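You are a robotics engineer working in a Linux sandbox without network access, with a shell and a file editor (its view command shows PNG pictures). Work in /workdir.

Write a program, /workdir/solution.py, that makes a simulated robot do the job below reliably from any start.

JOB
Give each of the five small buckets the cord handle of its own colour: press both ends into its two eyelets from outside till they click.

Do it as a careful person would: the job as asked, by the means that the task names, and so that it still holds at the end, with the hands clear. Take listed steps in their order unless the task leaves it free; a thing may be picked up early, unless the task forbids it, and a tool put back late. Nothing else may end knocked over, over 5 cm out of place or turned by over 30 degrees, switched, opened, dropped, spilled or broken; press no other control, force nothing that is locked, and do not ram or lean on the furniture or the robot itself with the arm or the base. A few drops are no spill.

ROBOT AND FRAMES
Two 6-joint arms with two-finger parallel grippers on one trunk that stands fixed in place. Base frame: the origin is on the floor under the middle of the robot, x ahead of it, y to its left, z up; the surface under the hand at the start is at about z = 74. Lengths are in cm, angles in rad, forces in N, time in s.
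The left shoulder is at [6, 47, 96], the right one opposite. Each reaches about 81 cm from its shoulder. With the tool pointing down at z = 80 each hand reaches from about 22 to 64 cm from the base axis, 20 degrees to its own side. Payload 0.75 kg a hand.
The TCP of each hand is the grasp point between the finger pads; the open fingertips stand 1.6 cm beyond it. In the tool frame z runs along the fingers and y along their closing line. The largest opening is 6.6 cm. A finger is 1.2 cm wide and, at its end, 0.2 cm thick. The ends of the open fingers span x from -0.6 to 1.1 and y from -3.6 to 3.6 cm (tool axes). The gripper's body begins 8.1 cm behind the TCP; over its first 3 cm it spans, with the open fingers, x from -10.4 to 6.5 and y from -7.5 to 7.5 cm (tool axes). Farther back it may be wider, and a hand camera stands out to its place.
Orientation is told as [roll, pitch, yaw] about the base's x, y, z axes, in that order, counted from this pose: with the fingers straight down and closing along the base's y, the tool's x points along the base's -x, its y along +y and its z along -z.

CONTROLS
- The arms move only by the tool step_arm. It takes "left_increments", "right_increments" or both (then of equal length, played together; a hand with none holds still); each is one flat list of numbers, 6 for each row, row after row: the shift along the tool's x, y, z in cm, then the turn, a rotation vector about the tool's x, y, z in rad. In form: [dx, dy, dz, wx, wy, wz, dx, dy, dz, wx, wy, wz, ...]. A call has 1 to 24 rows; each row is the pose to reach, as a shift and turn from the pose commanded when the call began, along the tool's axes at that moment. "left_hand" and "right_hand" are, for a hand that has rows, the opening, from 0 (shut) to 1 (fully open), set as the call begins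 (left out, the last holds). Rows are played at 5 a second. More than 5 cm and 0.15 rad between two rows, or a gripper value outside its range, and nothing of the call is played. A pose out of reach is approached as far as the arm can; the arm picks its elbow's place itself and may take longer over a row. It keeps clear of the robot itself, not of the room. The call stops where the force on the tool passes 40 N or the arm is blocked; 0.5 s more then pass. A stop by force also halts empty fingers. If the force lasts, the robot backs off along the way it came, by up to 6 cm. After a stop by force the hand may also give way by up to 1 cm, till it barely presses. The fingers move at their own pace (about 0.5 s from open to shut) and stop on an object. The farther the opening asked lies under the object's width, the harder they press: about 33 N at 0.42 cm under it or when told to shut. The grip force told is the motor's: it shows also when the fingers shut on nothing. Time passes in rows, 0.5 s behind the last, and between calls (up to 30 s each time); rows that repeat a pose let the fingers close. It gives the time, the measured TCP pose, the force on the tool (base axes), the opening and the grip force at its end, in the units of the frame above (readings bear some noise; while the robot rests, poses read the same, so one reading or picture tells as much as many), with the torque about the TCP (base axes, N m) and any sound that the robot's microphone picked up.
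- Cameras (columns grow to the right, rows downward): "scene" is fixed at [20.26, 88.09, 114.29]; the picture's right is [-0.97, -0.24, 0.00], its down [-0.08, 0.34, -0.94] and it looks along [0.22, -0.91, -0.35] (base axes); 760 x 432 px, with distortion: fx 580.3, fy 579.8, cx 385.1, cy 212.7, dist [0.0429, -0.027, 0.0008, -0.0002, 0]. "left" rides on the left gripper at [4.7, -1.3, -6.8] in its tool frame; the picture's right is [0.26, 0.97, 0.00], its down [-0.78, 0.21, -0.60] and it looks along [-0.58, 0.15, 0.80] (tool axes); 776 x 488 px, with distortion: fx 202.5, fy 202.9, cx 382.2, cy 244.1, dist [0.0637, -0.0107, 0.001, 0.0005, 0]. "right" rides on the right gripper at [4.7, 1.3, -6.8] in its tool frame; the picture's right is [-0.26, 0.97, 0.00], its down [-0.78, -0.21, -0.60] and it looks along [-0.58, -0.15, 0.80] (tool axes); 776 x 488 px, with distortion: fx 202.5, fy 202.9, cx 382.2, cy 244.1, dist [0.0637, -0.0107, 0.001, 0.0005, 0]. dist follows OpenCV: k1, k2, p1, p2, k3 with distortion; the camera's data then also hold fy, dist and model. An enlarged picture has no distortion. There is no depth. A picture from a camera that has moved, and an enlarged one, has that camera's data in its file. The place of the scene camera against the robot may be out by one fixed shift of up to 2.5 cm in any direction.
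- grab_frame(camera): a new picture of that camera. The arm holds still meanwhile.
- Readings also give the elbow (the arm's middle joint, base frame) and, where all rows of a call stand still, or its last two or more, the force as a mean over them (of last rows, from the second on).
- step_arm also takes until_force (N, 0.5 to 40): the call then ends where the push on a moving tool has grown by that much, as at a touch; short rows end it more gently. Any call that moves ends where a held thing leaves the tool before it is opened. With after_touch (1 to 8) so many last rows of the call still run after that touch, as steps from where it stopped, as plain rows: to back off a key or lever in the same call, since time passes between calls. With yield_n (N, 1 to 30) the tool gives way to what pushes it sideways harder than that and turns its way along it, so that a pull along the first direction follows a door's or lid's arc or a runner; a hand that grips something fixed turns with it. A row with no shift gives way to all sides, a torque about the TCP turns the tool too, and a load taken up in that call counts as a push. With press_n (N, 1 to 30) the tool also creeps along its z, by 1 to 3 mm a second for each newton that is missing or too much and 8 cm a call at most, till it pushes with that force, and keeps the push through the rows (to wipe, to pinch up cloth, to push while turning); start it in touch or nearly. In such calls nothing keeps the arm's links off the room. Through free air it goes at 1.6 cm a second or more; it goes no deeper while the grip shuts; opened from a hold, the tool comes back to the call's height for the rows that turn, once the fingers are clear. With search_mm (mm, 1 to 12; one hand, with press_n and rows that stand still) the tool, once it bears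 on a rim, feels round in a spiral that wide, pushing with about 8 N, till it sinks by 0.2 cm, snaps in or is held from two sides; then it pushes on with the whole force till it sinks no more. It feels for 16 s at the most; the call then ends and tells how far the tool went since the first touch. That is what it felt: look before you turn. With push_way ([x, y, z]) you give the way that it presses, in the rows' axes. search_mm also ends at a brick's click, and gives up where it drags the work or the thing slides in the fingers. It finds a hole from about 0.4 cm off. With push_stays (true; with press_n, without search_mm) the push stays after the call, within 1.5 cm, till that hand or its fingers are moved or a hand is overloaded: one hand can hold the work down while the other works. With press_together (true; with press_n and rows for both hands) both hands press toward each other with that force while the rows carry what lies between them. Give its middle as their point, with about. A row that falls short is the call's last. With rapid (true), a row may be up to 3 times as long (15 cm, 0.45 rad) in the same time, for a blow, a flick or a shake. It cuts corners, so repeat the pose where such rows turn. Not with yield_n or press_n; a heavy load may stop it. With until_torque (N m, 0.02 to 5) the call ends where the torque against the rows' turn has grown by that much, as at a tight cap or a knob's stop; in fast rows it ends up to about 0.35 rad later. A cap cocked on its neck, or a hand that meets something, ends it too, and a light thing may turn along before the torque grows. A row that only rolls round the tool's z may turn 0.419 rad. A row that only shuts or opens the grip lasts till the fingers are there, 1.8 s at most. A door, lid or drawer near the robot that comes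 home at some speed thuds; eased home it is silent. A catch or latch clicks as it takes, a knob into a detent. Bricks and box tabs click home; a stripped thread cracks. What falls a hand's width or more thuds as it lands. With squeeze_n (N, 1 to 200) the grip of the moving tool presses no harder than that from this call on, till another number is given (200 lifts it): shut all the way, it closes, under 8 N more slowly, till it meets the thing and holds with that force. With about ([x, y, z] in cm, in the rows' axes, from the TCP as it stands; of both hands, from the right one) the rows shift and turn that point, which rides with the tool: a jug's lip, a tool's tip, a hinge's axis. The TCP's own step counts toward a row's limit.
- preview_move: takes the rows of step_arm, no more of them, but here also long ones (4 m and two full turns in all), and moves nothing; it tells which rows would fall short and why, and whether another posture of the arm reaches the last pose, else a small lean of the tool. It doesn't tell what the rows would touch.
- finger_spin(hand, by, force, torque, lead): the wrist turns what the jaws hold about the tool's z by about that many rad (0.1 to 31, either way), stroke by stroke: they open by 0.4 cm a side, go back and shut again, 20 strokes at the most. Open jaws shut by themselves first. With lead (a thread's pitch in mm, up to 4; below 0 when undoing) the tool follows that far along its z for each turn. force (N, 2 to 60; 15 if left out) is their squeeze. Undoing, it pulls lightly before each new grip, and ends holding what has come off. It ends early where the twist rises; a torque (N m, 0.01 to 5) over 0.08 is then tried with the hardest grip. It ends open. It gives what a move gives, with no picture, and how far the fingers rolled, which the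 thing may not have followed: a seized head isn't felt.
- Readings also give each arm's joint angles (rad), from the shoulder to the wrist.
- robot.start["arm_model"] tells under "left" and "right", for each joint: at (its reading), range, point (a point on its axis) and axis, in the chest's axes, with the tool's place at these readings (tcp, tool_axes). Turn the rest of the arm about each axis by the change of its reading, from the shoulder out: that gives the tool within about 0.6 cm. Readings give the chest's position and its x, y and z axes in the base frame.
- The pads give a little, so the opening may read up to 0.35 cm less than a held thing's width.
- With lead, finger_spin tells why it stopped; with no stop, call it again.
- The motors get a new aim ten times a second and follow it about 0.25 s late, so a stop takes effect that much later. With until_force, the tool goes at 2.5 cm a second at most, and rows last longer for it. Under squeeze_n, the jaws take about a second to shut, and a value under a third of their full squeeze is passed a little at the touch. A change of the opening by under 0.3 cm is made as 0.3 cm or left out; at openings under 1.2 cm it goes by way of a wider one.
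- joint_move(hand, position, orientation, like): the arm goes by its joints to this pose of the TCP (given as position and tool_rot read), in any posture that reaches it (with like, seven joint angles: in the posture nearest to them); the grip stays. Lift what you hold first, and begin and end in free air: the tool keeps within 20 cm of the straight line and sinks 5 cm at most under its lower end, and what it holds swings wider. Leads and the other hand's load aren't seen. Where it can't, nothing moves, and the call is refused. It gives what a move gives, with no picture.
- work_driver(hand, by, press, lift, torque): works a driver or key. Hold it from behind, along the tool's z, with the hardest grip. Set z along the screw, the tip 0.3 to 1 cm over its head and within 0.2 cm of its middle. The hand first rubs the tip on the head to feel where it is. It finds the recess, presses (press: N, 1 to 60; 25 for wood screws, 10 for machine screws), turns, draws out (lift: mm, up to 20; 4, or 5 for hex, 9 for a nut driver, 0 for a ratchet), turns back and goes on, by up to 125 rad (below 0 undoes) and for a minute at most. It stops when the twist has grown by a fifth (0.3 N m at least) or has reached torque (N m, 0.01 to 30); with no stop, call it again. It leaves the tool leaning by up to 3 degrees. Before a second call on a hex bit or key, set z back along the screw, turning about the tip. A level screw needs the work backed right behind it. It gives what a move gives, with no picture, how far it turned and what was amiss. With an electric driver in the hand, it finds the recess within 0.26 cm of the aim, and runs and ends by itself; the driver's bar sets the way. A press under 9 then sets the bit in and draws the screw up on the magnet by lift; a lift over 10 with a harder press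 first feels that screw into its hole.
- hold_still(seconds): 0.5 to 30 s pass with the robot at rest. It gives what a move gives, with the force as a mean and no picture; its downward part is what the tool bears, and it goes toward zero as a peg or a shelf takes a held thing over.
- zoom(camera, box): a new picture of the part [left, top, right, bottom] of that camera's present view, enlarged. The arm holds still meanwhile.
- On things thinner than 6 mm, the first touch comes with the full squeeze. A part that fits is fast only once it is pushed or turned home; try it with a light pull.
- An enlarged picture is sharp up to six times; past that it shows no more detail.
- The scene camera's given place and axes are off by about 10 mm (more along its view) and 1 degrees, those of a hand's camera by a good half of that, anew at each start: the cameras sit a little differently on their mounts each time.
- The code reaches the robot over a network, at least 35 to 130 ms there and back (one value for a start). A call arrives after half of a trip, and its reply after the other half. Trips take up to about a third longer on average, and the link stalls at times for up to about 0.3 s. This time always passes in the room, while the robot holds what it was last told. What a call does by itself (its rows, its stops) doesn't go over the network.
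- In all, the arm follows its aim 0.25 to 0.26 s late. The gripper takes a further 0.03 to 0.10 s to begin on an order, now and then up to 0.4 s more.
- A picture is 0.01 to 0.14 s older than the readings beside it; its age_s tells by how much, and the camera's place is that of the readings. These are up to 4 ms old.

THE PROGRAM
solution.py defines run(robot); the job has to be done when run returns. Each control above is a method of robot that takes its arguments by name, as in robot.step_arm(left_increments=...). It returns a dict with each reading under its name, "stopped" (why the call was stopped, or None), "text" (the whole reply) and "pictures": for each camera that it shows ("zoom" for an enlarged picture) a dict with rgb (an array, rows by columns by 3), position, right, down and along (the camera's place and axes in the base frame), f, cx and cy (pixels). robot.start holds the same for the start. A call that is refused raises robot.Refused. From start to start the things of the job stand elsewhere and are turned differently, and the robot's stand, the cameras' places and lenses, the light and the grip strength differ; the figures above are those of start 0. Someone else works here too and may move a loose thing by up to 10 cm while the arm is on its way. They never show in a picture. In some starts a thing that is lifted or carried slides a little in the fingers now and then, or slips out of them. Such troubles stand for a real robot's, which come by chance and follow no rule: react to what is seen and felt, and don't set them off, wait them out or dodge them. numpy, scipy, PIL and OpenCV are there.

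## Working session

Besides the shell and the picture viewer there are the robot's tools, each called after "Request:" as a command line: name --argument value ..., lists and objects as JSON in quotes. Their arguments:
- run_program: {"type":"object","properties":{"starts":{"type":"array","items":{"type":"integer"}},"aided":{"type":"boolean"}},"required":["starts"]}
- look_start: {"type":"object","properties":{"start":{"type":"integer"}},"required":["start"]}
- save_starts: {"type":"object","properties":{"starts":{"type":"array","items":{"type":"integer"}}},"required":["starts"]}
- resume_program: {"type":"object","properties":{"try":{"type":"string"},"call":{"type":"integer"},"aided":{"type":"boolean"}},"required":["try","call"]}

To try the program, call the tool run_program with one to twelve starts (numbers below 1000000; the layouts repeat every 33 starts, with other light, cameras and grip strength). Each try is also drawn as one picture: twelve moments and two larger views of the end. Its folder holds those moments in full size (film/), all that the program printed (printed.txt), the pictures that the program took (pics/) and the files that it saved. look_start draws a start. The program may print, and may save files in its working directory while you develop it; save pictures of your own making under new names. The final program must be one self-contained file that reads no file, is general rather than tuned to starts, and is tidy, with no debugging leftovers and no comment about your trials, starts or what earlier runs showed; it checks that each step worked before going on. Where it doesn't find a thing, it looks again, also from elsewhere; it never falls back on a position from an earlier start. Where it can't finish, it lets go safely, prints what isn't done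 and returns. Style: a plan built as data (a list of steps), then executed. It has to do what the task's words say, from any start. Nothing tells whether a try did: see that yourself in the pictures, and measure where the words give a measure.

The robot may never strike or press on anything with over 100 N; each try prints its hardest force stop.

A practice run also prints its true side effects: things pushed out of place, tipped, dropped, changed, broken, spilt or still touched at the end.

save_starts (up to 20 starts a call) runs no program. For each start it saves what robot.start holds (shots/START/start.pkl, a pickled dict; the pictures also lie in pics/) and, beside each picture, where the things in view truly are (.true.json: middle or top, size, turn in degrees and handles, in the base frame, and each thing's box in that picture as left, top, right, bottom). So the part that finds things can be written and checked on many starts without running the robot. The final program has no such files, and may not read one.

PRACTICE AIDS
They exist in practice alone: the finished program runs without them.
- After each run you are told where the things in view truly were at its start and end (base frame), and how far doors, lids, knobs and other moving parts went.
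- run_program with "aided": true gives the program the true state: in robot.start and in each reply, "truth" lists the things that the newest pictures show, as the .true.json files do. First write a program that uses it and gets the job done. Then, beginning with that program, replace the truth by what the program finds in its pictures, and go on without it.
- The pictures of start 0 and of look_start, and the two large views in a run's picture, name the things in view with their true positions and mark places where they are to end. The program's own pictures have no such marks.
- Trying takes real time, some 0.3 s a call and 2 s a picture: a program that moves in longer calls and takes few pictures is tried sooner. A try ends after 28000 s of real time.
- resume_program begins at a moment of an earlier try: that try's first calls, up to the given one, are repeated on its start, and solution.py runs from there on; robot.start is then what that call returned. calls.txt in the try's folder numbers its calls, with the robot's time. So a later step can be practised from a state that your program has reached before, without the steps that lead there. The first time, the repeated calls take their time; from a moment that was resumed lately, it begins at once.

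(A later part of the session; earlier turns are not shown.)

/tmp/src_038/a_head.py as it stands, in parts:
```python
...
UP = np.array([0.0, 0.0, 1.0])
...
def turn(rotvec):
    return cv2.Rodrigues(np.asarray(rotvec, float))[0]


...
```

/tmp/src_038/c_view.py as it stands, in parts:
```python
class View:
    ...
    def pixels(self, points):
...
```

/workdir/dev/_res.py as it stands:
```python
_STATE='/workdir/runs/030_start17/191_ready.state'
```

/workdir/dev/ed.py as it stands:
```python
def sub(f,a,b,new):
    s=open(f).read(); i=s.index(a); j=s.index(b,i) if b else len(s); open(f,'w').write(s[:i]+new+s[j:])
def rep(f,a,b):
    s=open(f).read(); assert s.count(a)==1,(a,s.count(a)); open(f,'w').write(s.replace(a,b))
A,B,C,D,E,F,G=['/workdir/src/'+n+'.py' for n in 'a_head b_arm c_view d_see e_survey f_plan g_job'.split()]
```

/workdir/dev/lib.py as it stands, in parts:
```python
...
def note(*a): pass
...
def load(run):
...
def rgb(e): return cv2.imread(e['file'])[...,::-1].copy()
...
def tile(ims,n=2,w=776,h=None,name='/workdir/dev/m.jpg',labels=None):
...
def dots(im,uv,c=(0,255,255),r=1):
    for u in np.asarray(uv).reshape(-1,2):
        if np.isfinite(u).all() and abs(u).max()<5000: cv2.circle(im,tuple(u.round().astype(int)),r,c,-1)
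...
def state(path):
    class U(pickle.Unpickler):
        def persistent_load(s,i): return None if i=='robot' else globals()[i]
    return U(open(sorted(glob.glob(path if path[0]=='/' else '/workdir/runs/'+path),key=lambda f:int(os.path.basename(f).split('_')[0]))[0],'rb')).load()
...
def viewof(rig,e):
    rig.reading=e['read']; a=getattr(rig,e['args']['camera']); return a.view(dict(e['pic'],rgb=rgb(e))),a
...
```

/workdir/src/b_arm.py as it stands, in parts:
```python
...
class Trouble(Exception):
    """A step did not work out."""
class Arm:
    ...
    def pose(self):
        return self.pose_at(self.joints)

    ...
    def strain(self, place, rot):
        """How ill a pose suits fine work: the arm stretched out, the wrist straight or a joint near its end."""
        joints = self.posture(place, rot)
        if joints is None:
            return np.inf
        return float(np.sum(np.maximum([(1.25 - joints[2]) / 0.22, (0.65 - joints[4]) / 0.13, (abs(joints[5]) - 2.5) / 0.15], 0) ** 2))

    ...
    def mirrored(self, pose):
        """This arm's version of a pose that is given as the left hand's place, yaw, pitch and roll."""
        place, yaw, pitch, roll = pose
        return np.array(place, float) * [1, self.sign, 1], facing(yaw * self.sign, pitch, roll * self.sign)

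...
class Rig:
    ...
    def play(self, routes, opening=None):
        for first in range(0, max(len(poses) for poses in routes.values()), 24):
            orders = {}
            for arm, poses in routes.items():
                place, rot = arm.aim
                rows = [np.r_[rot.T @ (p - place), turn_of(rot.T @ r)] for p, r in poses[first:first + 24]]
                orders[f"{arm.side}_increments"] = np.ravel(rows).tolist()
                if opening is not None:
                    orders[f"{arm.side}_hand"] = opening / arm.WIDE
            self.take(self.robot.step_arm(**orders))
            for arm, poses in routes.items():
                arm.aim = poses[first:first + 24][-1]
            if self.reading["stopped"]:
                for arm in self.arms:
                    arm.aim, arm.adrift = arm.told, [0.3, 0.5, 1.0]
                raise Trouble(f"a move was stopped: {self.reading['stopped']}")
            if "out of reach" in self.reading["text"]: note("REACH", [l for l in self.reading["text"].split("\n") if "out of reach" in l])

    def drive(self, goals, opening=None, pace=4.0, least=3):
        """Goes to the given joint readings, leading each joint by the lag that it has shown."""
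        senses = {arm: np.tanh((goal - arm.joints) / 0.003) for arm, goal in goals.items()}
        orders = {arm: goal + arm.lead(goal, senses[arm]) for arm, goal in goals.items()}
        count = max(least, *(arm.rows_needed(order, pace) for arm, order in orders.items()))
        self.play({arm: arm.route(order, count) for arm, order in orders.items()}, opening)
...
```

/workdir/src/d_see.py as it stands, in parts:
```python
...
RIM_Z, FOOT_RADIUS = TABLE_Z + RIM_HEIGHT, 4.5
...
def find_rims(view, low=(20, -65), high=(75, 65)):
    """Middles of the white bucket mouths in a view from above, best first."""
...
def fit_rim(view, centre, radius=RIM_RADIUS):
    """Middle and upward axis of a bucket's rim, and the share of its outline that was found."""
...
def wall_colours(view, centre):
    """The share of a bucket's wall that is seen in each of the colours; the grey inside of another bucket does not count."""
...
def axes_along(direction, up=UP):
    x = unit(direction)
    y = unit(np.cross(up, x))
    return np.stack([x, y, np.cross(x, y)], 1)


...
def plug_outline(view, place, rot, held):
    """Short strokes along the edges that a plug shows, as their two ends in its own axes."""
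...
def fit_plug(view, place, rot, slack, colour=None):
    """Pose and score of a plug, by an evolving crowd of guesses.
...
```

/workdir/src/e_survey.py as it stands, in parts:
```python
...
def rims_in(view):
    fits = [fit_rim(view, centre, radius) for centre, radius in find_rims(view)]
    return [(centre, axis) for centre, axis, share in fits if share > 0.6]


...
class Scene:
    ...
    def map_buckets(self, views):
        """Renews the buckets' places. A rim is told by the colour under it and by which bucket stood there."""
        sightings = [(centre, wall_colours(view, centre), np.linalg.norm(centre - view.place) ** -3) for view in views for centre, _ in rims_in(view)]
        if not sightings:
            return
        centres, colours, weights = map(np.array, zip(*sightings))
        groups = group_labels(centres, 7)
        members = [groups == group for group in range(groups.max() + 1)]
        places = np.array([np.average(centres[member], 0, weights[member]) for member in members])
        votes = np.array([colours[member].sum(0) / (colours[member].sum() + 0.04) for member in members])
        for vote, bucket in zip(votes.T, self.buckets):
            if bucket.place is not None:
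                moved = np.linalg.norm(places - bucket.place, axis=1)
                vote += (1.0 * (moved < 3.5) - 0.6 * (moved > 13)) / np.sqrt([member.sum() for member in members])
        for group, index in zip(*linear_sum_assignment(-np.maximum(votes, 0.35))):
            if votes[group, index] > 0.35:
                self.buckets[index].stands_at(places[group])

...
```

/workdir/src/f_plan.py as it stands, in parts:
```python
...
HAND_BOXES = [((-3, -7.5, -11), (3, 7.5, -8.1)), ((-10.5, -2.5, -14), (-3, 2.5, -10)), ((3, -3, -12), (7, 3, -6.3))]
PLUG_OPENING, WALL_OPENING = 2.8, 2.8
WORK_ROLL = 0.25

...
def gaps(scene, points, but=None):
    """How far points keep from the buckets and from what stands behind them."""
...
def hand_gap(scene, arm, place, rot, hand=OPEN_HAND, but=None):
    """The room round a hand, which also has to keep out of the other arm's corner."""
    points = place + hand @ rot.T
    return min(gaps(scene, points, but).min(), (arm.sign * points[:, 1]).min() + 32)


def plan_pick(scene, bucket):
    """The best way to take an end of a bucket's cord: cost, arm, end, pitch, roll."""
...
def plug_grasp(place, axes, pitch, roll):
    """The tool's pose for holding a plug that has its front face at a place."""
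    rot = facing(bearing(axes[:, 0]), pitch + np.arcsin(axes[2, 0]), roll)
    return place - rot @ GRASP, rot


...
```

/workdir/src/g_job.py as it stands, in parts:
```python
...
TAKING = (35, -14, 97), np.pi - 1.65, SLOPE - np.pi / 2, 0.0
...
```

```bash
cd /workdir && cat dev/lib.py dev/res.py dev/lg.sh dev/pic.py dev/sc.py
```

```text
import pickle,glob,json,os,sys
src=''.join(open(f).read() for f in sorted(glob.glob('/workdir/src/*.py')))
exec(compile(src,'SRC','exec'))
np.set_printoptions(suppress=True,linewidth=200,precision=3)
def note(*a): pass
class FR:
    def __init__(s,start): s.start=start
def load(run):
    run=run if run.startswith('/') else '/workdir/runs/'+run
    d=pickle.load(open(run+'/log.pkl','rb'))
    fs=[f for f in sorted(glob.glob(run+'/pics/*.png'),key=lambda f:int(os.path.basename(f).split('_')[0]))]
    es=[e for e in d['log'] if 'pic' in e]
    fs=fs[len(fs)-len(es):]
    last=d['start']
    for i,e in enumerate(d['log']):
        e['i']=i+1+d.get('base',0)
        if 'left_position' in e: last=e
        if 'pic' in e: e['file']=fs[e['npic']]; e['read']=last
    d['pics']=es
    return d
def rgb(e): return cv2.imread(e['file'])[...,::-1].copy()
def plot(series,name='/workdir/dev/m.jpg',n=3,w=420,h=300):
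    ims=[]
    for title,sets in series:
        im=np.full((h,w,3),255,np.uint8)
        X=np.concatenate([np.array(s[0],float) for s in sets]);Y=np.concatenate([np.array(s[1],float) for s in sets])
        x0,x1,y0,y1=X.min(),X.max()+1e-9,Y.min(),Y.max()+1e-9
        f=lambda x,y:(int(10+(x-x0)/(x1-x0)*(w-20)),int(h-10-(y-y0)/(y1-y0)*(h-40)))
        cv2.line(im,f(x0,0),f(x1,0),(200,200,200));cv2.line(im,f(0,y0),f(0,y1),(200,200,200))
        for k,s in enumerate(sets):
            for x,y in zip(*s): cv2.circle(im,f(x,y),2,[(0,0,255),(0,150,0),(255,0,0),(0,150,255),(200,0,200),(0,0,0)][k%6],-1)
        cv2.putText(im,f'{title} x[{x0:.3g},{x1:.3g}] y[{y0:.3g},{y1:.3g}]',(3,15),0,.45,(0,0,0))
        cv2.rectangle(im,(0,0),(w-1,h-1),(0,0,0)); ims.append(im)
    while len(ims)%n: ims.append(ims[0]*0)
    cv2.imwrite(name,np.vstack([np.hstack(ims[i:i+n]) for i in range(0,len(ims),n)]))
def tile(ims,n=2,w=776,h=None,name='/workdir/dev/m.jpg',labels=None):
    h=h or int(w*488/776); out=[]
    for k,im in enumerate(ims):
        if im.ndim==2: im=np.dstack([im]*3)
        s=min(w/im.shape[1],h/im.shape[0]); im=cv2.resize(im.astype(np.uint8),None,fx=s,fy=s,interpolation=cv2.INTER_AREA)[:h,:w]
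        o=np.zeros((h,w,3),np.uint8); o[:im.shape[0],:im.shape[1]]=im[...,::-1]
        if labels: cv2.putText(o,str(labels[k]),(4,14),0,0.45,(0,0,0),3); cv2.putText(o,str(labels[k]),(4,14),0,0.45,(255,255,255),1)
        out.append(o)
    while len(out)%n: out.append(out[0]*0)
    cv2.imwrite(name,np.vstack([np.hstack(out[i:i+n]) for i in range(0,len(out),n)]),[1,92])
def toolpose(e,side):
    r=e['read'] if 'read' in e else e
    return np.array(r[side+'_position']),Rotation.from_euler('xyz',r[side+'_tool_rot']).as_matrix()@FINGERS_DOWN
def mount0(e,side):
    t,R=toolpose(e,side); p=e['pic']
    return R.T@(p['position']-t), turn(turn_of(R.T@np.array([p['right'],p['down'],p['along']]).T))
def dots(im,uv,c=(0,255,255),r=1):
    for u in np.asarray(uv).reshape(-1,2):
        if np.isfinite(u).all() and abs(u).max()<5000: cv2.circle(im,tuple(u.round().astype(int)),r,c,-1)
def truth0(n,name='cord end'):
    T={}
    for c in ('scene','left','right'):
        for t in json.load(open(f'/workdir/shots/{n%33}/pics/000_{c}.true.json'))['things']:
            if t['name']==name: T[tuple(t['centre'])]=t
    return list(T.values())
class Replay:
    def __init__(s,run,n):
        s.d=load(run); s.start=dict(s.d['start'],pictures=pickle.load(open(f'/workdir/shots/{n%33}/start.pkl','rb'))['pictures']); s.i=0
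    def __getattr__(s,name):
        def call(**k):
            e=s.d['log'][s.i]; s.i+=1; assert e['call']==name,(s.i,name,e['call'])
            if 'pic' in e: e=dict(e,pictures={'zoom' if name=='zoom' else k['camera']:dict(e['pic'],rgb=rgb(e))})
            return e
        return call
def state(path):
    class U(pickle.Unpickler):
        def persistent_load(s,i): return None if i=='robot' else globals()[i]
    return U(open(sorted(glob.glob(path if path[0]=='/' else '/workdir/runs/'+path),key=lambda f:int(os.path.basename(f).split('_')[0]))[0],'rb')).load()
def checkpoint(*a): pass
def viewof(rig,e):
    rig.reading=e['read']; a=getattr(rig,e['args']['camera']); return a.view(dict(e['pic'],rgb=rgb(e))),a
def track(run):
    """per step_arm call and arm: dict(i, side, order, q0, q, F, rows)"""
    d=load(run); sc=state(run+'/*.state'); rig=sc.rig; rig.reading=d['start']; out=[]
    aim={a:a.chain(a.joints+[0,-.012,0,0,0,0])[:2] for a in rig.arms}; q={a:a.joints for a in rig.arms}
    for e in d['log']:
        if e['call']!='step_arm': continue
        rig.reading=e
        for a in rig.arms:
            inc=e['args'].get(a.side+'_increments'); o0=a.inverse(*aim[a])
            if inc: p,r=aim[a]; aim[a]=(p+r@inc[-6:-3],r@turn(inc[-3:]))
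            out.append(dict(i=e['i'],arm=a,order=a.inverse(*aim[a]),o0=o0,q0=q[a],q=a.joints,F=a.read('contact_force'),rows=len(inc or [])//6,w=a.width,run=run)); q[a]=a.joints
            if e['stopped']: aim[a]=a.told
    return out
def drawscene(S):
    im=np.full((300,750,3),200,np.uint8); px=lambda p:(int((75-p[1])*5),int((75-p[0])*5))
    C=dict(green=(0,160,0),yellow=(230,210,0),orange=(255,100,0),purple=(130,0,200),black=(0,0,0))
    cv2.rectangle(im,px((S.near,S.sides[0])),px((90,S.sides[1])),(100,60,0))
    for y,x in zip(*S.far): cv2.circle(im,px((x,y)),0,(0,0,255))
    for b in S.buckets:
        for p in b.cord: cv2.circle(im,px(p),0,C[b.colour])
        if b.place is not None:
            cv2.circle(im,px(b.place),30,C[b.colour],2); cv2.line(im,px(b.place-8*heading(b.angle)),px(b.place+8*heading(b.angle)),C[b.colour],1+b.seated)
        for p,r in b.ends: cv2.line(im,px(p),px(p+3*r[:,0]),(255,0,0),1); cv2.circle(im,px(p-r[:,0]),7,C[b.colour],1)
    return im
import sys,glob,os
# res.py RUNGLOB STATEGLOB  -> builds solution.py that resumes there
f=sorted(glob.glob(f'/workdir/runs/{sys.argv[1]}/{sys.argv[2]}.state'),key=lambda f:int(os.path.basename(f).split('_')[0]))[0]
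open('/workdir/dev/_res.py','w').write(f'_STATE={f!r}\n')
os.system('/workdir/dev/mk.sh dev/_res.py '+sys.argv[3]); print(f)
#!/bin/bash
# lg.sh RUN from to [all]
awk -v a=$2 -v b=$3 '{n=substr($1,2)+0; if ($1 ~ /^\[/ && n>=a && n<=b) print}' /workdir/runs/$1/log.txt | ( [ -z "$4" ] && grep -v "  to " || cat ) | sed -E 's/ +/ /g; s/\[ /[/g; s/ \]/]/g; s/([0-9]\.[0-9][0-9])[0-9]+/\1/g; s/[()]//g' | cut -c1-190
from lib import *
# pic.py cols width run:ids ...
n=int(sys.argv[1]); w=int(sys.argv[2]); Q=[];L=[]
for s in sys.argv[3:]:
    run,ids=s.split(':'); run=sorted(glob.glob('/workdir/runs/'+run))[0]; P=load(run)['pics']
    for t in ids.split(','):
        a,b=(t.split('-')+[t])[:2]
        for e in P:
            if int(a)<=e['i']<=int(b): Q.append(rgb(e)); L.append(f"{run.split('start')[-1]}:{e['i']} {e['args']['camera'][0]}")
tile(Q,n,w,labels=L)
from lib import *
# sc.py RUN/STATEGLOB ...
tile([drawscene(state(a+'*.state')) for a in sys.argv[1:]],3,570,228,labels=sys.argv[1:],name='/workdir/dev/s.jpg')
```

```bash
cd /workdir && ls runs | tail -42 | tr '\n' ' '; echo; grep REACH runs/03[0-9]*/log.txt | cut -c1-380 | awk 'NR<=30'; df -h /workdir | tail -1
```

```text
032_start0 033_start17 034_start17 035_start17 036_start100 036_start103 036_start104 036_start105 036_start106 036_start99 037_start100 037_start103 037_start104 037_start106 037_start108 037_start110 037_start111 037_start99 038_start132 038_start133 038_start134 038_start135 038_start136 038_start137 038_start138 038_start139 038_start140 038_start141 038_start142 039_start133 039_start137 039_start138 039_start140 039_start143 039_start144 039_start145 039_start146 039_start147 039_start148 039_start149 039_start150 040_start144 
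runs/039_start144/log.txt:[394] REACH ["left hand out of reach, approached as far as the arm can: row 2 (row 2: the arm would meet the robot's body; short by 0.7 cm and 0.0 rad)"]
runs/039_start144/log.txt:[398] REACH ["left hand out of reach, approached as far as the arm can: row 3 (row 3: the arm would meet the robot's body; short by 0.3 cm and 0.052 rad)"]
runs/039_start144/log.txt:[747] REACH ["left hand out of reach, approached as far as the arm can: row 3 (row 3: the arm would meet the robot's body; short by 0.3 cm and 0.087 rad)"]
/dev/vda        252G  7.7G   74G  10% /
```

```bash
cd /workdir && grep -E "TROUBLE|END|thud" runs/039*/log.txt | cut -c14-170
```

```text
t133/log.txt:[712] END [('green', 2, 0), ('yellow', 2, 0), ('orange', 2, 0), ('purple', 2, 0), ('black', 2, 0)]
t137/log.txt:[559] TROUBLE purple put_back the purple bucket is not where it was
t137/log.txt:[712] END [('green', 2, 0), ('yellow', 2, 0), ('orange', 2, 0), ('purple', 2, 1), ('black', 2, 0)]
t138/log.txt:[680] END [('green', 2, 0), ('yellow', 2, 0), ('orange', 2, 0), ('purple', 2, 0), ('black', 2, 0)]
t140/log.txt:[672] END [('green', 2, 0), ('yellow', 2, 0), ('orange', 2, 0), ('purple', 2, 0), ('black', 2, 0)]
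t143/log.txt:[705] END [('green', 2, 0), ('yellow', 2, 0), ('orange', 2, 0), ('purple', 2, 0), ('black', 2, 0)]
t144/log.txt:[401] TROUBLE yellow pick_cord the fingers did not get the plug properly
t144/log.txt:[436] TROUBLE yellow pick_cord the fingers did not get the plug properly
t144/log.txt:[513] TROUBLE black take_both_ends the black cord's end is not where it was
t144/log.txt:[532] TROUBLE black take_both_ends the black cord's end is not where it was
t144/log.txt:[559] TROUBLE black take_both_ends the black cord's end is not where it was
t144/log.txt:[594] TROUBLE black take_both_ends the fingers did not get the plug properly
t144/log.txt:[621] TROUBLE black take_both_ends the black cord's end is not where it was
t144/log.txt:[648] TROUBLE black take_both_ends the black cord's end is not where it was
t144/log.txt:[683] TROUBLE black take_both_ends the fingers did not get the plug properly
t144/log.txt:[750] TROUBLE yellow pick_cord the fingers did not get the plug properly
t144/log.txt:[801] TROUBLE yellow pick_cord the fingers did not get the plug properly
t144/log.txt:[852] TROUBLE yellow pick_cord the fingers did not get the plug properly
t144/log.txt:[903] TROUBLE yellow pick_cord the fingers did not get the plug properly
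t144/log.txt:[954] TROUBLE yellow pick_cord the fingers did not get the plug properly
t144/log.txt:[991] END [('green', 2, 0), ('yellow', 0, 7), ('orange', 2, 0), ('purple', 2, 0), ('black', 0, 7)]
t145/log.txt:[738] END [('green', 2, 0), ('yellow', 2, 0), ('orange', 2, 0), ('purple', 2, 0), ('black', 2, 0)]
t146/log.txt:[805] TROUBLE purple press_ends_in the plug has shifted in the left hand
t146/log.txt:[919] END [('green', 2, 0), ('yellow', 2, 0), ('orange', 2, 0), ('purple', 2, 1), ('black', 2, 0)]
t147/log.txt:[287] TROUBLE purple bring_bucket the purple cord's end is not where it was
t147/log.txt:[302] TROUBLE purple bring_bucket the purple cord's end is not where it was
t147/log.txt:[326] TROUBLE purple bring_bucket the purple cord's end is not where it was
t147/log.txt:[349] TROUBLE purple bring_bucket the purple cord's end is not where it was
t147/log.txt:[372] TROUBLE purple bring_bucket the purple cord's end is not where it was
t147/log.txt:[398] TROUBLE purple bring_bucket the purple cord's end is not where it was
t147/log.txt:[422] TROUBLE purple bring_bucket the purple cord's end is not where it was
t147/log.txt:[819] END [('green', 2, 0), ('yellow', 2, 0), ('orange', 2, 0), ('purple', 0, 7), ('black', 2, 0)]
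t148/log.txt:[664] END [('green', 2, 0), ('yellow', 2, 0), ('orange', 2, 0), ('purple', 2, 0), ('black', 2, 0)]
t149/log.txt:[455] TROUBLE orange press_ends_in the plug has shifted in the left hand
t149/log.txt:[533] TROUBLE orange press_ends_in the left hand cannot reach [47.   8.3 92. ]
t149/log.txt:[559] TROUBLE orange press_ends_in the left hand cannot reach [46.3  9.5 95.1]
t149/log.txt:[568] TROUBLE orange press_ends_in the left hand cannot reach [46.3  9.4 95.1]
t149/log.txt:[577] TROUBLE orange press_ends_in the left hand cannot reach [46.3  9.4 95.1]
t149/log.txt:[586] TROUBLE orange press_ends_in the left hand cannot reach [46.2  9.4 95.1]
t149/log.txt:[595] TROUBLE orange press_ends_in the left hand cannot reach [46.3  9.4 95.2]
t149/log.txt:[859] END [('green', 2, 0), ('yellow', 2, 0), ('orange', 1, 7), ('purple', 2, 0), ('black', 2, 0)]
t150/log.txt:[48] HEARD thud
t150/log.txt:[158] TROUBLE black bring_bucket the black bucket is not where it was
t150/log.txt:[728] END [('green', 2, 0), ('yellow', 2, 0), ('orange', 2, 0), ('purple', 2, 0), ('black', 2, 1)]
```

```bash
cd /workdir && grep -n "STATE black" runs/039_start150/log.txt | head -20; grep -E "back plan|sight black|carry plan" runs/039_start150/log.txt | cut -c1-260 | head -20
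```

```text
145:[140] STATE black_make_room cpu 42 t 230.5
146:[140] STATE black_pick_cord cpu 42 t 230.5
160:[154] STATE black_bring_bucket cpu 45 t 250.7
164:[158] STATE black_recover cpu 46 t 256.8
170:[168] STATE black_make_room cpu 48 t 267.3
171:[168] STATE black_pick_cord cpu 48 t 267.3
172:[168] STATE black_bring_bucket cpu 48 t 267.3
192:[186] STATE black_take_both_ends cpu 50 t 296.6
209:[203] STATE black_press_ends_in cpu 53 t 322.3
364:[300] STATE black_release_ends cpu 67 t 421.4
369:[303] STATE black_put_back cpu 67 t 426.1
[53] carry plan ((1.7716703491072723), ((1.1, -1, 0.25), [(([ 44.147, -19.623,  84.55 ]), -0.6021372228451054), (([ 37.5 , -10.  ,  84.55]), -1.2042744456902108)]))
[124] back plan [0. 0. 0.] ((1.1823275431903497), 'right', ((1.1, -1, 0.25), [(([ 44.298, -19.367,  84.55 ]), 0.5526079522913621), (([ 50.793, -29.246,  84.55 ]), 1.1052159045827241)]))
[172] sight black [59.508 29.356 84.502] [ 0.002 -0.     1.   ] 1.0 eye 0.95 3.07
[172] carry plan ((3.844253915316004), ((1.57, 1, 0.5), [(([43.5 , 17.5 , 84.55]), -0.0), (([ 37.5 , -10.  ,  84.55]), -1.5009831230322694)]))
[186] sight black [ 37.821 -10.283  84.429] [ 0.004 -0.001  1.   ] 1.0 eye 0.98 1.5
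[313] back plan [0. 0. 0.] ((3.047748845753613), 'left', ((1.57, 1, 0.5), [(([41.5 , 15.5 , 84.55]), 1.6451657953384722), (([59.508, 29.356, 84.55 ]), 1.6451657953384722)]))
[316] sight black [ 37.449 -10.014  84.402] [ 0.003 -0.002  1.   ] 0.98 eye 0.32 1.48
[330] sight black [59.938 29.11  84.55 ] [ 0.015 -0.013  1.   ] 1.0 eye 0.37 3.09
[348] carry plan ((3.433244515108406), ((0.7, 1, 0.25), [(([43.5 , 35.5 , 84.55]), -0.759213827205284), (([38.5 ,  0.  , 84.55]), -1.518427654410568)]))
[459] back plan [0. 0. 0.] ((2.5063241905809885), 'left', ((1.1, 1, 0.25), [(([51.5 , 37.5 , 84.55]), 0.0), (([57.325, 46.436, 84.55 ]), 1.5058488588181975)]))
[495] carry plan ((2.1437354687305183), ((1.1, 1, 0.5), [(([47.675, -4.284, 84.55 ]), 0.0), (([38.5 ,  0.  , 84.55]), 1.221732243239849)]))
[567] back plan [0. 0. 0.] ((1.5733838831838525), 'right', ((2.45, -1, 0.5), [(([45.5 , -4.5 , 84.55]), -0.578534030794208), (([56.851, -8.568, 84.55 ]), -1.157068061588416)]))
[622] carry plan ((2.6039329236560347), ((-1.1, -1, 0.5), [(([47.56 ,  4.021, 84.55 ]), -0.0), (([38.5 ,  0.  , 84.55]), -1.6406092563955479)]))
[710] back plan [0. 0. 0.] ((1.759029650703317), 'left', ((-1.1, -1, 0.5), [(([47.733,  4.238, 84.55 ]), 1.6205183165871757), (([56.621,  8.043, 84.55 ]), 1.6205183165871757)]))
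```

```bash
cd /workdir && grep -E "plug [0-9.]+ 0" runs/039_start1{33,37,38,40,43,45,46,47,48,49,50}/log.txt | awk '{print $3}' | sort -n | awk '{a[NR]=$1} END{for(i=1;i<=20;i++) printf "%s ", a[int(NR*i/20)]; print NR}'; dev/lg.sh 039_start147 280 425 | grep -E "plug|TROUBLE"
```

```text
0.68 0.7 0.72 0.74 0.74 0.75 0.76 0.77 0.77 0.78 0.78 0.78 0.79 0.8 0.81 0.81 0.82 0.83 0.84 0.88 488
[287] plug 0.37 0 [36.71 -13.62 98.33] [-0.04 0.01 -0.99] in hand [1.35 -1.76 9.19] [-0.98 0.05 0.19]
[287] TROUBLE purple bring_bucket the purple cord's end is not where it was
[302] plug 0.42 0 [36.87 -13.77 98.40] [0.09 -0.05 -0.99] in hand [1.38 -2.01 9.42] [-0.96 -0.10 0.24]
[302] TROUBLE purple bring_bucket the purple cord's end is not where it was
[326] plug 0.41 0 [36.92 -14.04 97.94] [-0.02 0.09 -0.99] in hand [1.51 -2.09 9.61] [-0.99 0.02 0.11]
[326] TROUBLE purple bring_bucket the purple cord's end is not where it was
[349] plug 0.37 0 [36.97 -13.46 98.31] [0.14 -0.02 -0.99] in hand [1.45 -2.08 9.01] [-0.96 -0.14 0.20]
[349] TROUBLE purple bring_bucket the purple cord's end is not where it was
[372] plug 0.37 0 [36.86 -14.66 97.71] [0.04 0.04 -0.99] in hand [1.19 -2.13 10.24] [-0.98 -0.05 0.15]
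[372] TROUBLE purple bring_bucket the purple cord's end is not where it was
[396] plug 0.43 0 [36.93 -14.53 97.89] [0.04 -0.14 -0.98] in hand [1.55 -2.16 10.06] [-0.93 -0.07 0.34]
[398] plug 0.16 0 [34.85 -14.17 98.06] [-0.53 -0.13 -0.83] in hand [-0.82 1.91 4.33] [-0.79 0.56 0.23]
[398] TROUBLE purple bring_bucket the purple cord's end is not where it was
[422] plug 0.37 0 [36.95 -15.19 97.48] [-0.01 0.02 -1.] in hand [0.97 -2.10 10.84] [-0.98 0.01 0.17]
[422] TROUBLE purple bring_bucket the purple cord's end is not where it was
```

```bash
cd /workdir/dev && ls ../runs/039_start150/*.state | xargs -n1 basename | sort -n | tr '\n' ' '; python3 sc.py 039_start150/330_ 039_start150/4[0-9][0-9]_green_put 039_start150/4[6-9][0-9]_*make_room 039_start150/5[7-9][0-9]_*make_room 039_start150/728_end; ls ../runs/039_start150 | grep -v state; ls ../runs/039_start150/film
```

```text
34_purple_make_room.state 34_purple_pick_cord.state 49_purple_bring_bucket.state 67_purple_take_both_ends.state 84_purple_press_ends_in.state 111_purple_release_ends.state 114_purple_put_back.state 140_black_make_room.state 140_black_pick_cord.state 154_black_bring_bucket.state 158_black_recover.state 168_black_bring_bucket.state 168_black_make_room.state 168_black_pick_cord.state 186_black_take_both_ends.state 203_black_press_ends_in.state 300_black_release_ends.state 303_black_put_back.state 330_green_make_room.state 330_green_pick_cord.state 344_green_bring_bucket.state 362_green_take_both_ends.state 396_green_press_ends_in.state 446_green_release_ends.state 449_green_put_back.state 476_yellow_make_room.state 476_yellow_pick_cord.state 491_yellow_bring_bucket.state 509_yellow_take_both_ends.state 528_yellow_press_ends_in.state 554_yellow_release_ends.state 557_yellow_put_back.state 583_orange_make_room.state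 583_orange_pick_cord.state 598_orange_bring_bucket.state 636_orange_take_both_ends.state 653_orange_press_ends_in.state 697_orange_release_ends.state 700_orange_put_back.state 728_end.state calls.txt
film
film.png
log.pkl
log.txt
pics
printed.txt
solution.py
00_0s.png
01_33s.png
02_95s.png
03_123s.png
04_176s.png
05_246s.png
06_344s.png
07_472s.png
08_654s.png
09_767s.png
10_898s.png
11_1033s.png
```

View /workdir/dev/s.jpg

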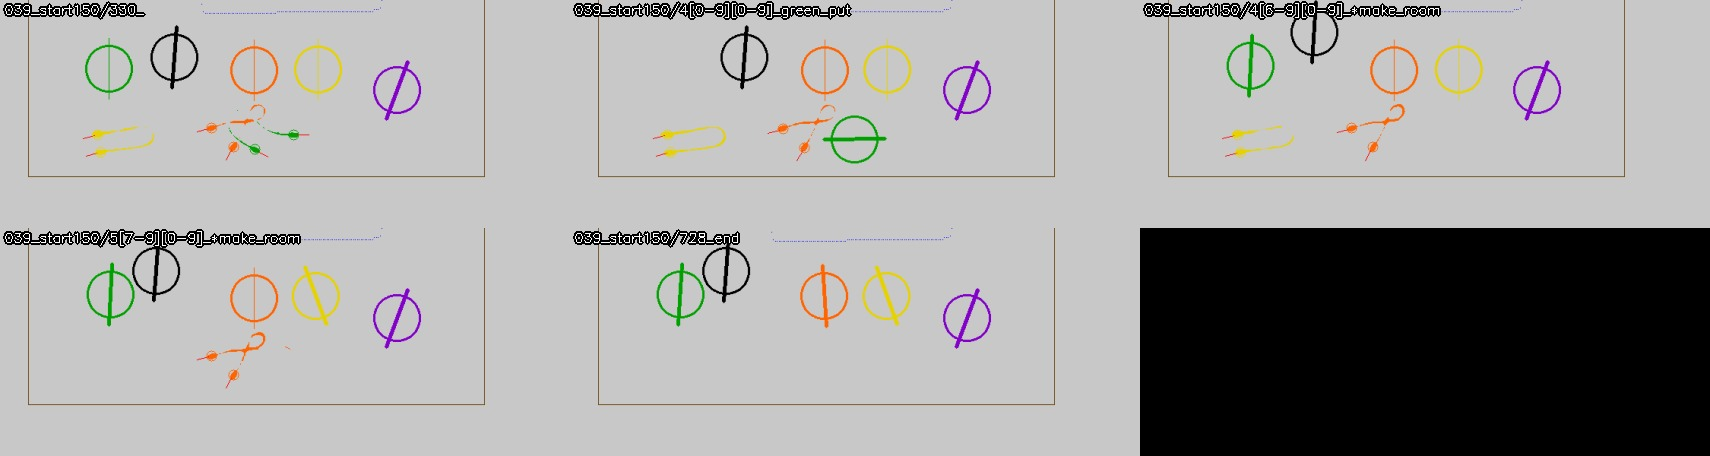

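```bash
cd /workdir/dev && ./lg.sh 039_start150 449 476 1; python3 pic.py 3 560 039_start150:330,450-476
```

```text
[449] to left [34.9 17.3 93.4] err [-0.17 -0.13 0.02] F [3.4 -3.1 -1.8] w 2.83
[449] to right [41.3 -16.7 93.8] err [0.11 -0.01 0.2] F [4.9 3.5 -0.6] w 2.83
[449] STATE green_put_back cpu 83 t 626.9
[450] to right [30. -42. 102.] err [0.04 0.01 0.08] F [4. 1. 0.6] w 6.59
[451] to left [34. 8. 103.] err [-0.23 -0.02 0.12] F [-3.7 5.6 -2.1] w 6.59
[453] to left [34. 38. 103.] err [-0.16 -0.4 0.] F [3.3 -1.7 0.5] w 6.59
[455] to left [30. 42. 102.] err [-0.08 -0.18 -0.06] F [4. -0.8 1.9] w 6.59
[456] to right [34. -8. 103.] err [-0.17 -0.01 -0.43] F [-4.1 -5. -2.3] w 6.59
[458] to right [34. -38. 103.] err [-0.15 0.19 0.27] F [4. 0.7 1.3] w 6.59
[459] back plan [0. 0. 0.] 2.50, 'left', 1.1, 1, 0.25, [[51.5 , 37.5 , 84.55], 0.0, [57.32, 46.43, 84.55], 1.50]
[460] to right [30. -42. 102.] err [-0.13 -0.06 0.1] F [3.9 1.2 1.5] w 6.59
[461] to left [37.1 10.3 95.6] err [0.02 0.11 0.23] F [-3.7 3. -2.] w 6.59
[462] sight green [37.87 0.02 84.38] [0.00 -0.00 1.] 0.98 eye 0.14 1.73
[463] to left [32.7 3.7 93.] err [0.01 0.03 -0.16] F [0.3 -0.2 2.2] w 2.79
[464] to left [32.7 3.7 87.7] err [0.05 -0.07 0.02] F [1.2 -0.1 1.6] w 2.79
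[465] rim [-0.16 0.23 -0.14] 0.75 0.75
[466] to left [32.5 2.8 83.7] err [-0.15 0.15 -0.14] F [-0.6 1.1 1.9] w 2.79
[467] shut 0.17
[468] to left [32.4 2.9 86.5] err [0.07 0.17 -0.19] F [0.9 1. -2.8] w 0.17
[469] to left [46.2 40.2 86.5] err [-0.13 -0.17 1.12] F [-4.1 0.2 -0.3] w 0.17
[470] to left [54.3 41.3 86.5] err [0.07 -0.19 0.05] F [-4.5 0.3 0.2] w 0.17
[471] to left [54.4 41.1 83.6] err [0.07 -0.03 0.18] F [1.2 0.3 1.5] w 0.17
[473] to left [53.2 41.1 87.4] err [0.13 -0.16 -0.16] F [5.1 -1. -1.7] w 2.75
[474] to left [53.4 41. 93.] err [0.08 -0.17 -0.03] F [0.9 0.4 -1.7] w 2.75
[475] to left [47.3 45.3 95.6] err [0.17 -0.1 0.09] F [4.8 -0.4 -0.1] w 6.55
[476] sight green [57.62 45.94 84.64] [-0.01 -0.00 1.] 1.0 eye 0.32 3.05
[476] STATE yellow_make_room cpu 87 t 673.1
[476] STATE yellow_pick_cord cpu 87 t 673.1
[476] pick plan 0.3, 'left', [34.61, 49.54, 74.63], 0.2, 0
```

View /workdir/dev/m.jpg

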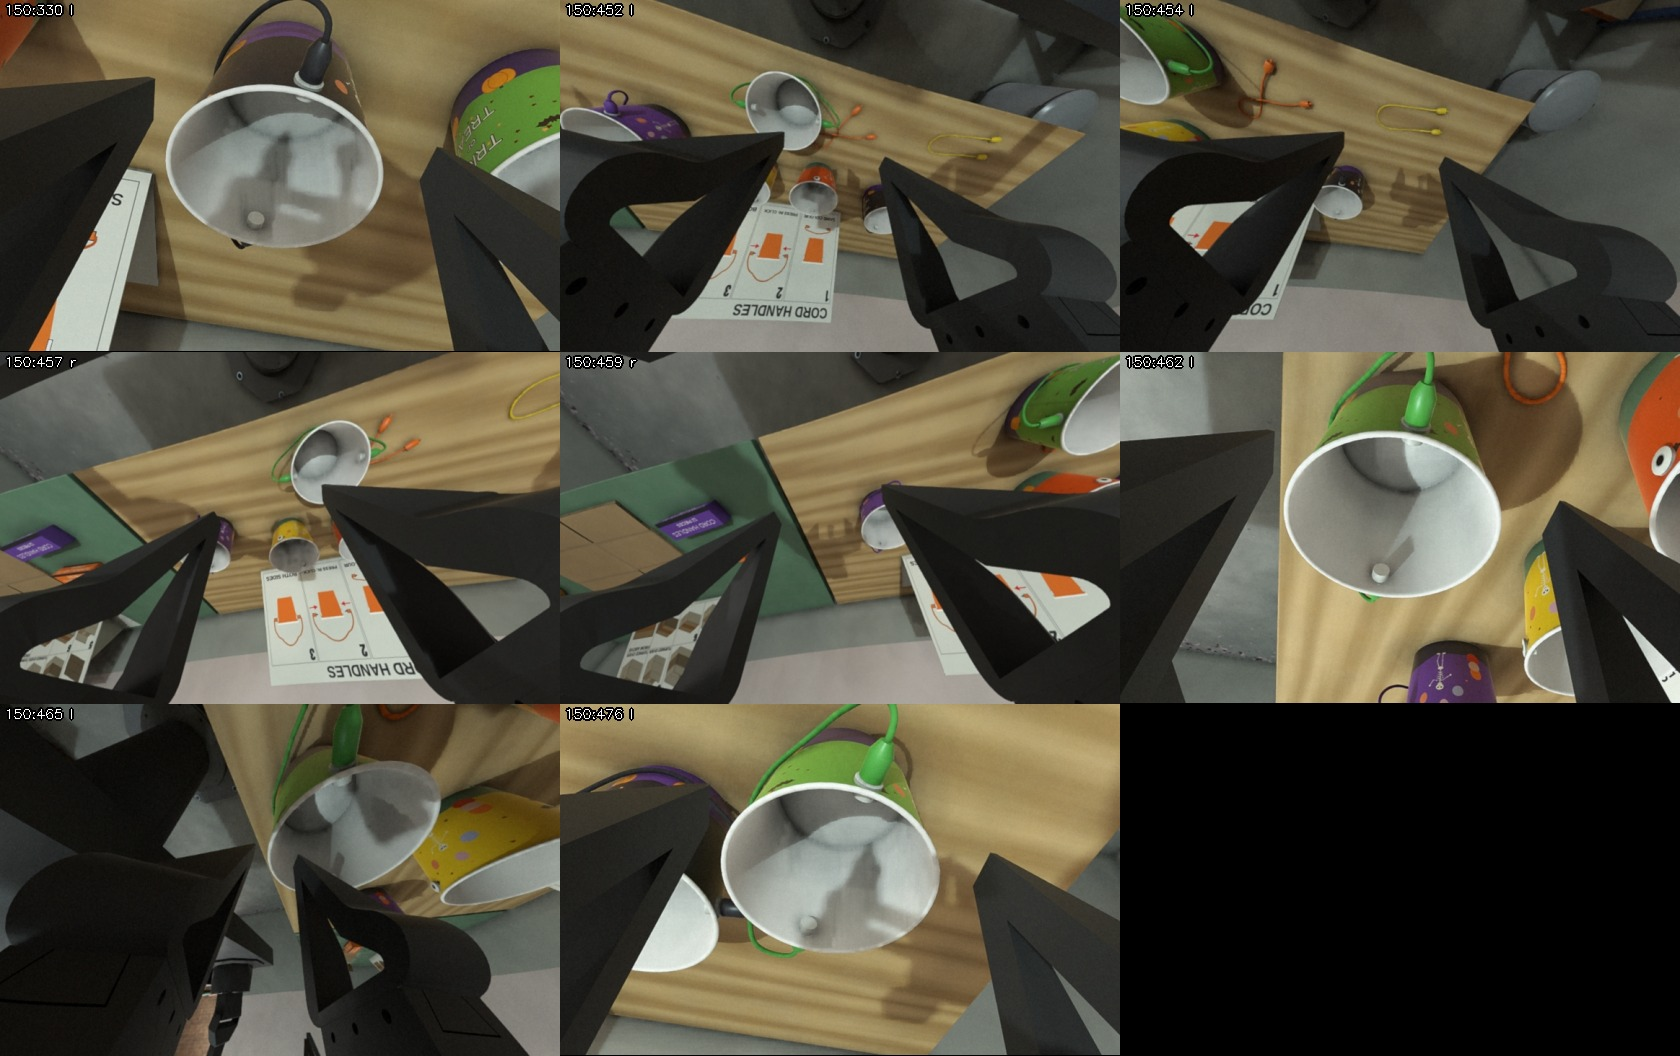

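```bash
cd /workdir/dev && cat > t1.py <<'E'
from lib import *
import sys
for run in sys.argv[1:]:
    d=load(run); S=state(run+'/*.state'); rig=S.rig
    for e in d['pics']:
        if e['call']!='grab_frame' or e['i']>400: continue
        v,a=viewof(rig,e)
        if a.pose[0][2]<92: continue
        for c,r in find_rims(v):
            cen,ax,sh=fit_rim(v,c,r)
            if sh>0.6:
                pr=v.place+(cen-v.place)*(RIM_Z-v.place[2])/(cen[2]-v.place[2])
                b=min(S.buckets,key=lambda b:np.linalg.norm(b.place-pr))
                if np.linalg.norm(b.place-pr)<9 and (abs(cen[2]-RIM_Z)>0.5 or np.linalg.norm(b.place-cen)>1.0): print(run[-3:],e['i'],b.colour,'z',round(cen[2]-RIM_Z,2),'tilt',round(np.arccos(ax[2]),2),'sh',round(sh,2),'d',round(np.linalg.norm(cen-v.place)),'err',(cen-b.place)[:2].round(1),'proj',(pr-b.place)[:2].round(1))
E
OMP_NUM_THREADS=1 python3 t1.py 039_start150 039_start137 039_start149 039_start146
```

```text
150 119 black z -5.45 tilt 0.19 sh 0.65 d 49 err [ 7.2 -0.1] proj [0.7 1.3]
149 322 purple z -0.02 tilt 0.01 sh 0.83 d 36 err [0.7 3.3] proj [0.7 3.3]
146 30 black z -0.47 tilt 0.01 sh 1.0 d 67 err [0.3 1.6] proj [0.  0.1]
```

```bash
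cd /workdir/dev && cp -r ../src ../dev/src_039 && cat > p1.py <<'E'
from ed import *
# A
rep(B,'''            if self.reading["stopped"]:
                for arm in self.arms:
                    arm.aim, arm.adrift = arm.told, [0.3, 0.5, 1.0]
                raise Trouble(f"a move was stopped: {self.reading['stopped']}")
            if "out of reach" in self.reading["text"]: note("REACH", [l for l in self.reading["text"].split("\\n") if "out of reach" in l])
''','''            if "out of reach" in self.reading["text"]: note("REACH", [l for l in self.reading["text"].split("\\n") if "out of reach" in l])
            if self.reading["stopped"] or "out of reach" in self.reading["text"]:
                for arm in self.arms if self.reading["stopped"] else routes:
                    arm.aim, arm.adrift = arm.told, [0.3, 0.5, 1.0]
                raise Trouble(f"a move was cut short: {self.reading['stopped'] or 'out of reach'}")
''')
# B
rep(F,'''    """The room round a hand, which also has to keep out of the other arm's corner."""
    points = place + hand @ rot.T
    return min(gaps(scene, points, but).min(), (arm.sign * points[:, 1]).min() + 32)
''','''    """The room round a hand, which also has to keep off the robot's trunk and out of the other arm's corner."""
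    points = place + hand @ rot.T
    trunk = np.maximum(points[:, 0] - TRUNK_FRONT, points[:, 2] - TRUNK_TOP)
    return min(gaps(scene, points, but).min(), trunk.min(), (arm.sign * points[:, 1]).min() + 32)
''')
rep(F,"PLUG_OPENING, WALL_OPENING = 2.8, 2.8\n","TRUNK_FRONT, TRUNK_TOP = 17.3, 90.0\nPLUG_OPENING, WALL_OPENING = 2.8, 2.8\n")
# G
rep(E,'''        sightings = [(centre, wall_colours(view, centre), np.linalg.norm(centre - view.place) ** -3) for view in views for centre, _ in rims_in(view)]
''','''        sightings = [(centre, wall_colours(view, centre), np.linalg.norm(centre - view.place) ** -3)
                     for view in views for centre, _ in rims_in(view) if abs(centre[2] - RIM_Z) < 1.3]
''')
E
python3 p1.py; cat > t2.py <<'E'
from lib import *
S=state('039_start144/3[0-9][0-9]_yellow_pick*.state')
b=[b for b in S.buckets if b.colour=='yellow'][0]
print(S.near,[(p,a[:,0]) for p,a in b.ends])
p=plan_pick(S,b); print(p and (p[0],p[1].side,p[2][0],p[3:]))
for end in b.ends:
  for arm in S.rig.arms:
    for pitch in (0.1,0.2,0.3):
        print(end[0],arm.side,pitch,[(round(arm.strain(*plug_grasp(*end,pitch,r)),1),round(float(hand_gap(S,arm,*plug_grasp(*end,pitch,r))),1)) for r in (-.42,-.3,-.15,0,.15,.3,.42)])
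E
OMP_NUM_THREADS=1 python3 t2.py;  ./lg.sh 039_start144 385 402 1
```

```text
19.0 [(array([29.9 , 36.36, 74.63]), array([0., 1., 0.])), (array([25.2 , 36.11, 74.63]), array([0., 1., 0.]))]
(np.float64(3.35297729892863), 'left', array([25.2 , 36.11, 74.63]), (0.1, 0.15))
[29.9  36.36 74.63] left 0.1 [(5.6, 0.7), (18.7, 1.5), (6.1, 0.7), (1.6, -0.8), (0.0, -2.0), (0.0, -3.1), (0.0, -3.8)]
[29.9  36.36 74.63] left 0.2 [(3.2, 0.7), (inf, 0.8), (4.5, 0.1), (0.4, -0.7), (0.0, -2.0), (0.0, -3.0), (0.0, -4.0)]
[29.9  36.36 74.63] left 0.3 [(2.9, 0.8), (inf, 0.2), (4.5, -0.7), (0.0, -0.8), (0.0, -2.0), (0.0, -3.0), (0.0, -4.0)]
[29.9  36.36 74.63] right 0.1 [(inf, -12.6), (inf, -12.6), (inf, -12.6), (inf, -12.6), (inf, -12.6), (inf, -12.6), (inf, -12.6)]
[29.9  36.36 74.63] right 0.2 [(inf, -11.3), (inf, -11.3), (inf, -11.3), (inf, -11.3), (inf, -11.3), (inf, -11.3), (inf, -11.3)]
[29.9  36.36 74.63] right 0.3 [(inf, -10.0), (inf, -10.0), (inf, -10.0), (inf, -10.0), (inf, -10.0), (inf, -10.0), (inf, -10.0)]
[25.2  36.11 74.63] left 0.1 [(4.2, -4.0), (9.5, -2.9), (11.6, -1.4), (3.2, 0.4), (0.3, 1.1), (0.0, 0.5), (0.0, -0.3)]
[25.2  36.11 74.63] left 0.2 [(2.2, -4.0), (8.8, -2.9), (10.2, -1.4), (1.1, 0.4), (0.0, 0.6), (0.0, -0.6), (0.0, -0.5)]
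[25.2  36.11 74.63] left 0.3 [(0.9, -3.9), (8.7, -2.9), (9.8, -1.3), (0.6, 0.4), (0.0, 0.8), (0.0, -0.4), (0.0, -0.9)]
[25.2  36.11 74.63] right 0.1 [(inf, -12.3), (inf, -12.3), (inf, -12.3), (inf, -12.3), (inf, -12.3), (inf, -12.3), (inf, -12.3)]
[25.2  36.11 74.63] right 0.2 [(inf, -11.1), (inf, -11.1), (inf, -11.1), (inf, -11.1), (inf, -11.1), (inf, -11.1), (inf, -11.1)]
[25.2  36.11 74.63] right 0.3 [(inf, -9.8), (inf, -9.8), (inf, -9.8), (inf, -9.8), (inf, -9.8), (inf, -9.8), (inf, -9.8)]
[385] to right [37.5 1.2 95.6] err [0.19 -0.08 0.02] F [-3. -5.9 -1.4] w 6.56
[386] sight orange [47.81 0.06 84.78] [-0.05 -0.02 0.99] 0.79 eye 0.47 2.98
[386] STATE yellow_make_room cpu 78 t 604.7
[386] STATE yellow_pick_cord cpu 78 t 604.7
[386] pick plan 1.1, 'left', [25.2 , 36.11, 74.63], 0.2, 0
[387] to right [30. -42. 102.] err [0.18 0.17 -0.08] F [3.1 0.3 1.4] w 6.56
[388] to left [25.2 34.8 93.] err [0.16 0.07 -0.04] F [0.8 0.5 1.2] w 2.81
[390] to left [25.2 34.4 80.6] err [-0.16 0.03 0.18] F [1.5 -1.2 1.2] w 2.81
[391] plug 0.81 0 [24.50 36.82 74.57] [-0.06 0.99 0.01] in hand [-1.12 0.58 6.54] [-0.98 0.06 0.18]
[392] to left [24.6 35.1 77.3] err [-0.04 -0.2 0.1] F [0.3 -1.2 2.] w 2.81
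[393] plug 0.81 0 [24.50 36.85 74.61] [-0.06 0.99 0.01] in hand [-1.31 -0.05 3.14] [-0.98 -0.00 0.19]
[394] REACH ["left hand out of reach, approached as far as the arm can: row 2 row 2: the arm would meet the robot's body; short by 0.7 cm and 0.0 rad"]
[394] to left [24.6 35.5 75.6] err [0.04 -0.42 1.43] F [1.3 -1. 2.] w 2.19
[395] plug 0.77 0 [24.49 36.77 74.67] [-0.06 0.99 0.01] in hand [-1.15 0.05 2.63] [-0.98 0.00 0.19]
[396] to left nudge err [-0.11 -0.48 1.03] F [0.2 -0.6 -2.2] trim [-8. 8. 8. -8. -8. 8.]
[397] plug 0.81 0 [24.51 36.82 74.63] [-0.06 0.99 0.01] in hand [-1.48 -0.12 2.37] [-0.99 0.01 0.10]
[398] REACH ["left hand out of reach, approached as far as the arm can: row 3 row 3: the arm would meet the robot's body; short by 0.3 cm and 0.05 rad"]
[398] to left nudge err [-0.27 -0.22 0.86] F [1.8 -2.3 -2.9] trim [-17. 17. 17. -17. -17. 9.]
[399] plug 0.81 0 [24.51 36.77 74.68] [-0.06 0.99 -0.00] in hand [-1.19 -0.21 2.08] [-0.99 -0.00 0.06]
[400] shut 0.0 25.7
[401] TROUBLE yellow pick_cord the fingers did not get the plug properly
[401] STATE yellow_recover cpu 81 t 624.4
```

```bash
cd /workdir/dev && cat > t3.py <<'E'
from lib import *
import time
run='039_start147'
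d=load(run); S=state(run+'/2[0-9][0-9]_purple_bring*.state'); rig=S.rig
Q=[];L=[]
for e in d['pics']:
    if e['i'] not in (287,302,326,349,372,396,422): continue
    v,a=viewof(rig,e)
    place,rot=a.mirrored(TAKING); axes=axes_along(-UP,rot[:,2])
    t=time.time(); res=[]
    for ty,tz in [(0,0),(.45,0),(-.45,0),(0,.45),(0,-.45)]:
        ax=axes@turn([0,ty,tz])
        p,r,s=fit_plug(v,place+1.5*(ax[:,0]-axes[:,0]),ax,(2,2,1.3,.15,.15),'purple'); res.append((s,p,r))
    t1=time.time()-t
    wide=fit_plug(v,place,axes,(2,2,1.3,.4,.4),'purple')
    s,p,r=max(res,key=lambda x:x[0])
    print(e['i'],a.side,np.round([x[0] for x in res],2),p,r[:,0],round(t1,1),'wide',round(wide[2],2),wide[0],wide[1][:,0])
    im=rgb(e); dots(im,v.pixels(p+plug_outline(v,p,r,False)[0]@r.T)); Q.append(im); L.append(e['i'])
tile(Q,4,420,labels=L)
E
OMP_NUM_THREADS=1 python3 t3.py
```

```text
287 left [0.37 0.32 0.46 0.32 0.62] [ 34.681 -14.186  98.371] [-0.618 -0.316 -0.72 ] 3.4 wide 0.6 [ 34.803 -13.947  98.505] [-0.524 -0.47  -0.71 ]
302 left [0.41 0.35 0.48 0.33 0.66] [ 34.592 -14.522  98.395] [-0.643 -0.204 -0.738] 3.2 wide 0.53 [ 34.577 -14.89   98.218] [-0.635 -0.3   -0.712]
326 left [0.41 0.43 0.47 0.31 0.68] [ 34.908 -14.589  98.319] [-0.643 -0.149 -0.751] 3.3 wide 0.59 [ 34.82  -15.239  98.018] [-0.626 -0.208 -0.752]
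349 left [0.38 0.33 0.44 0.34 0.61] [ 34.588 -14.564  98.118] [-0.649 -0.213 -0.731] 3.5 wide 0.55 [ 34.607 -14.614  98.065] [-0.646 -0.292 -0.705]
372 left [0.37 0.39 0.41 0.29 0.58] [ 35.014 -14.641  98.063] [-0.656 -0.164 -0.737] 3.3 wide 0.71 [ 35.101 -14.144  98.261] [-0.633 -0.202 -0.747]
396 left [0.42 0.43 0.49 0.33 0.57] [ 34.756 -14.601  98.045] [-0.633 -0.203 -0.747] 3.5 wide 0.6 [ 34.822 -14.223  98.16 ] [-0.616 -0.206 -0.761]
422 left [0.37 0.4  0.42 0.25 0.61] [ 35.325 -14.203  98.199] [-0.658 -0.104 -0.746] 3.4 wide 0.61 [ 35.168 -15.499  97.646] [-0.659 -0.178 -0.731]
```

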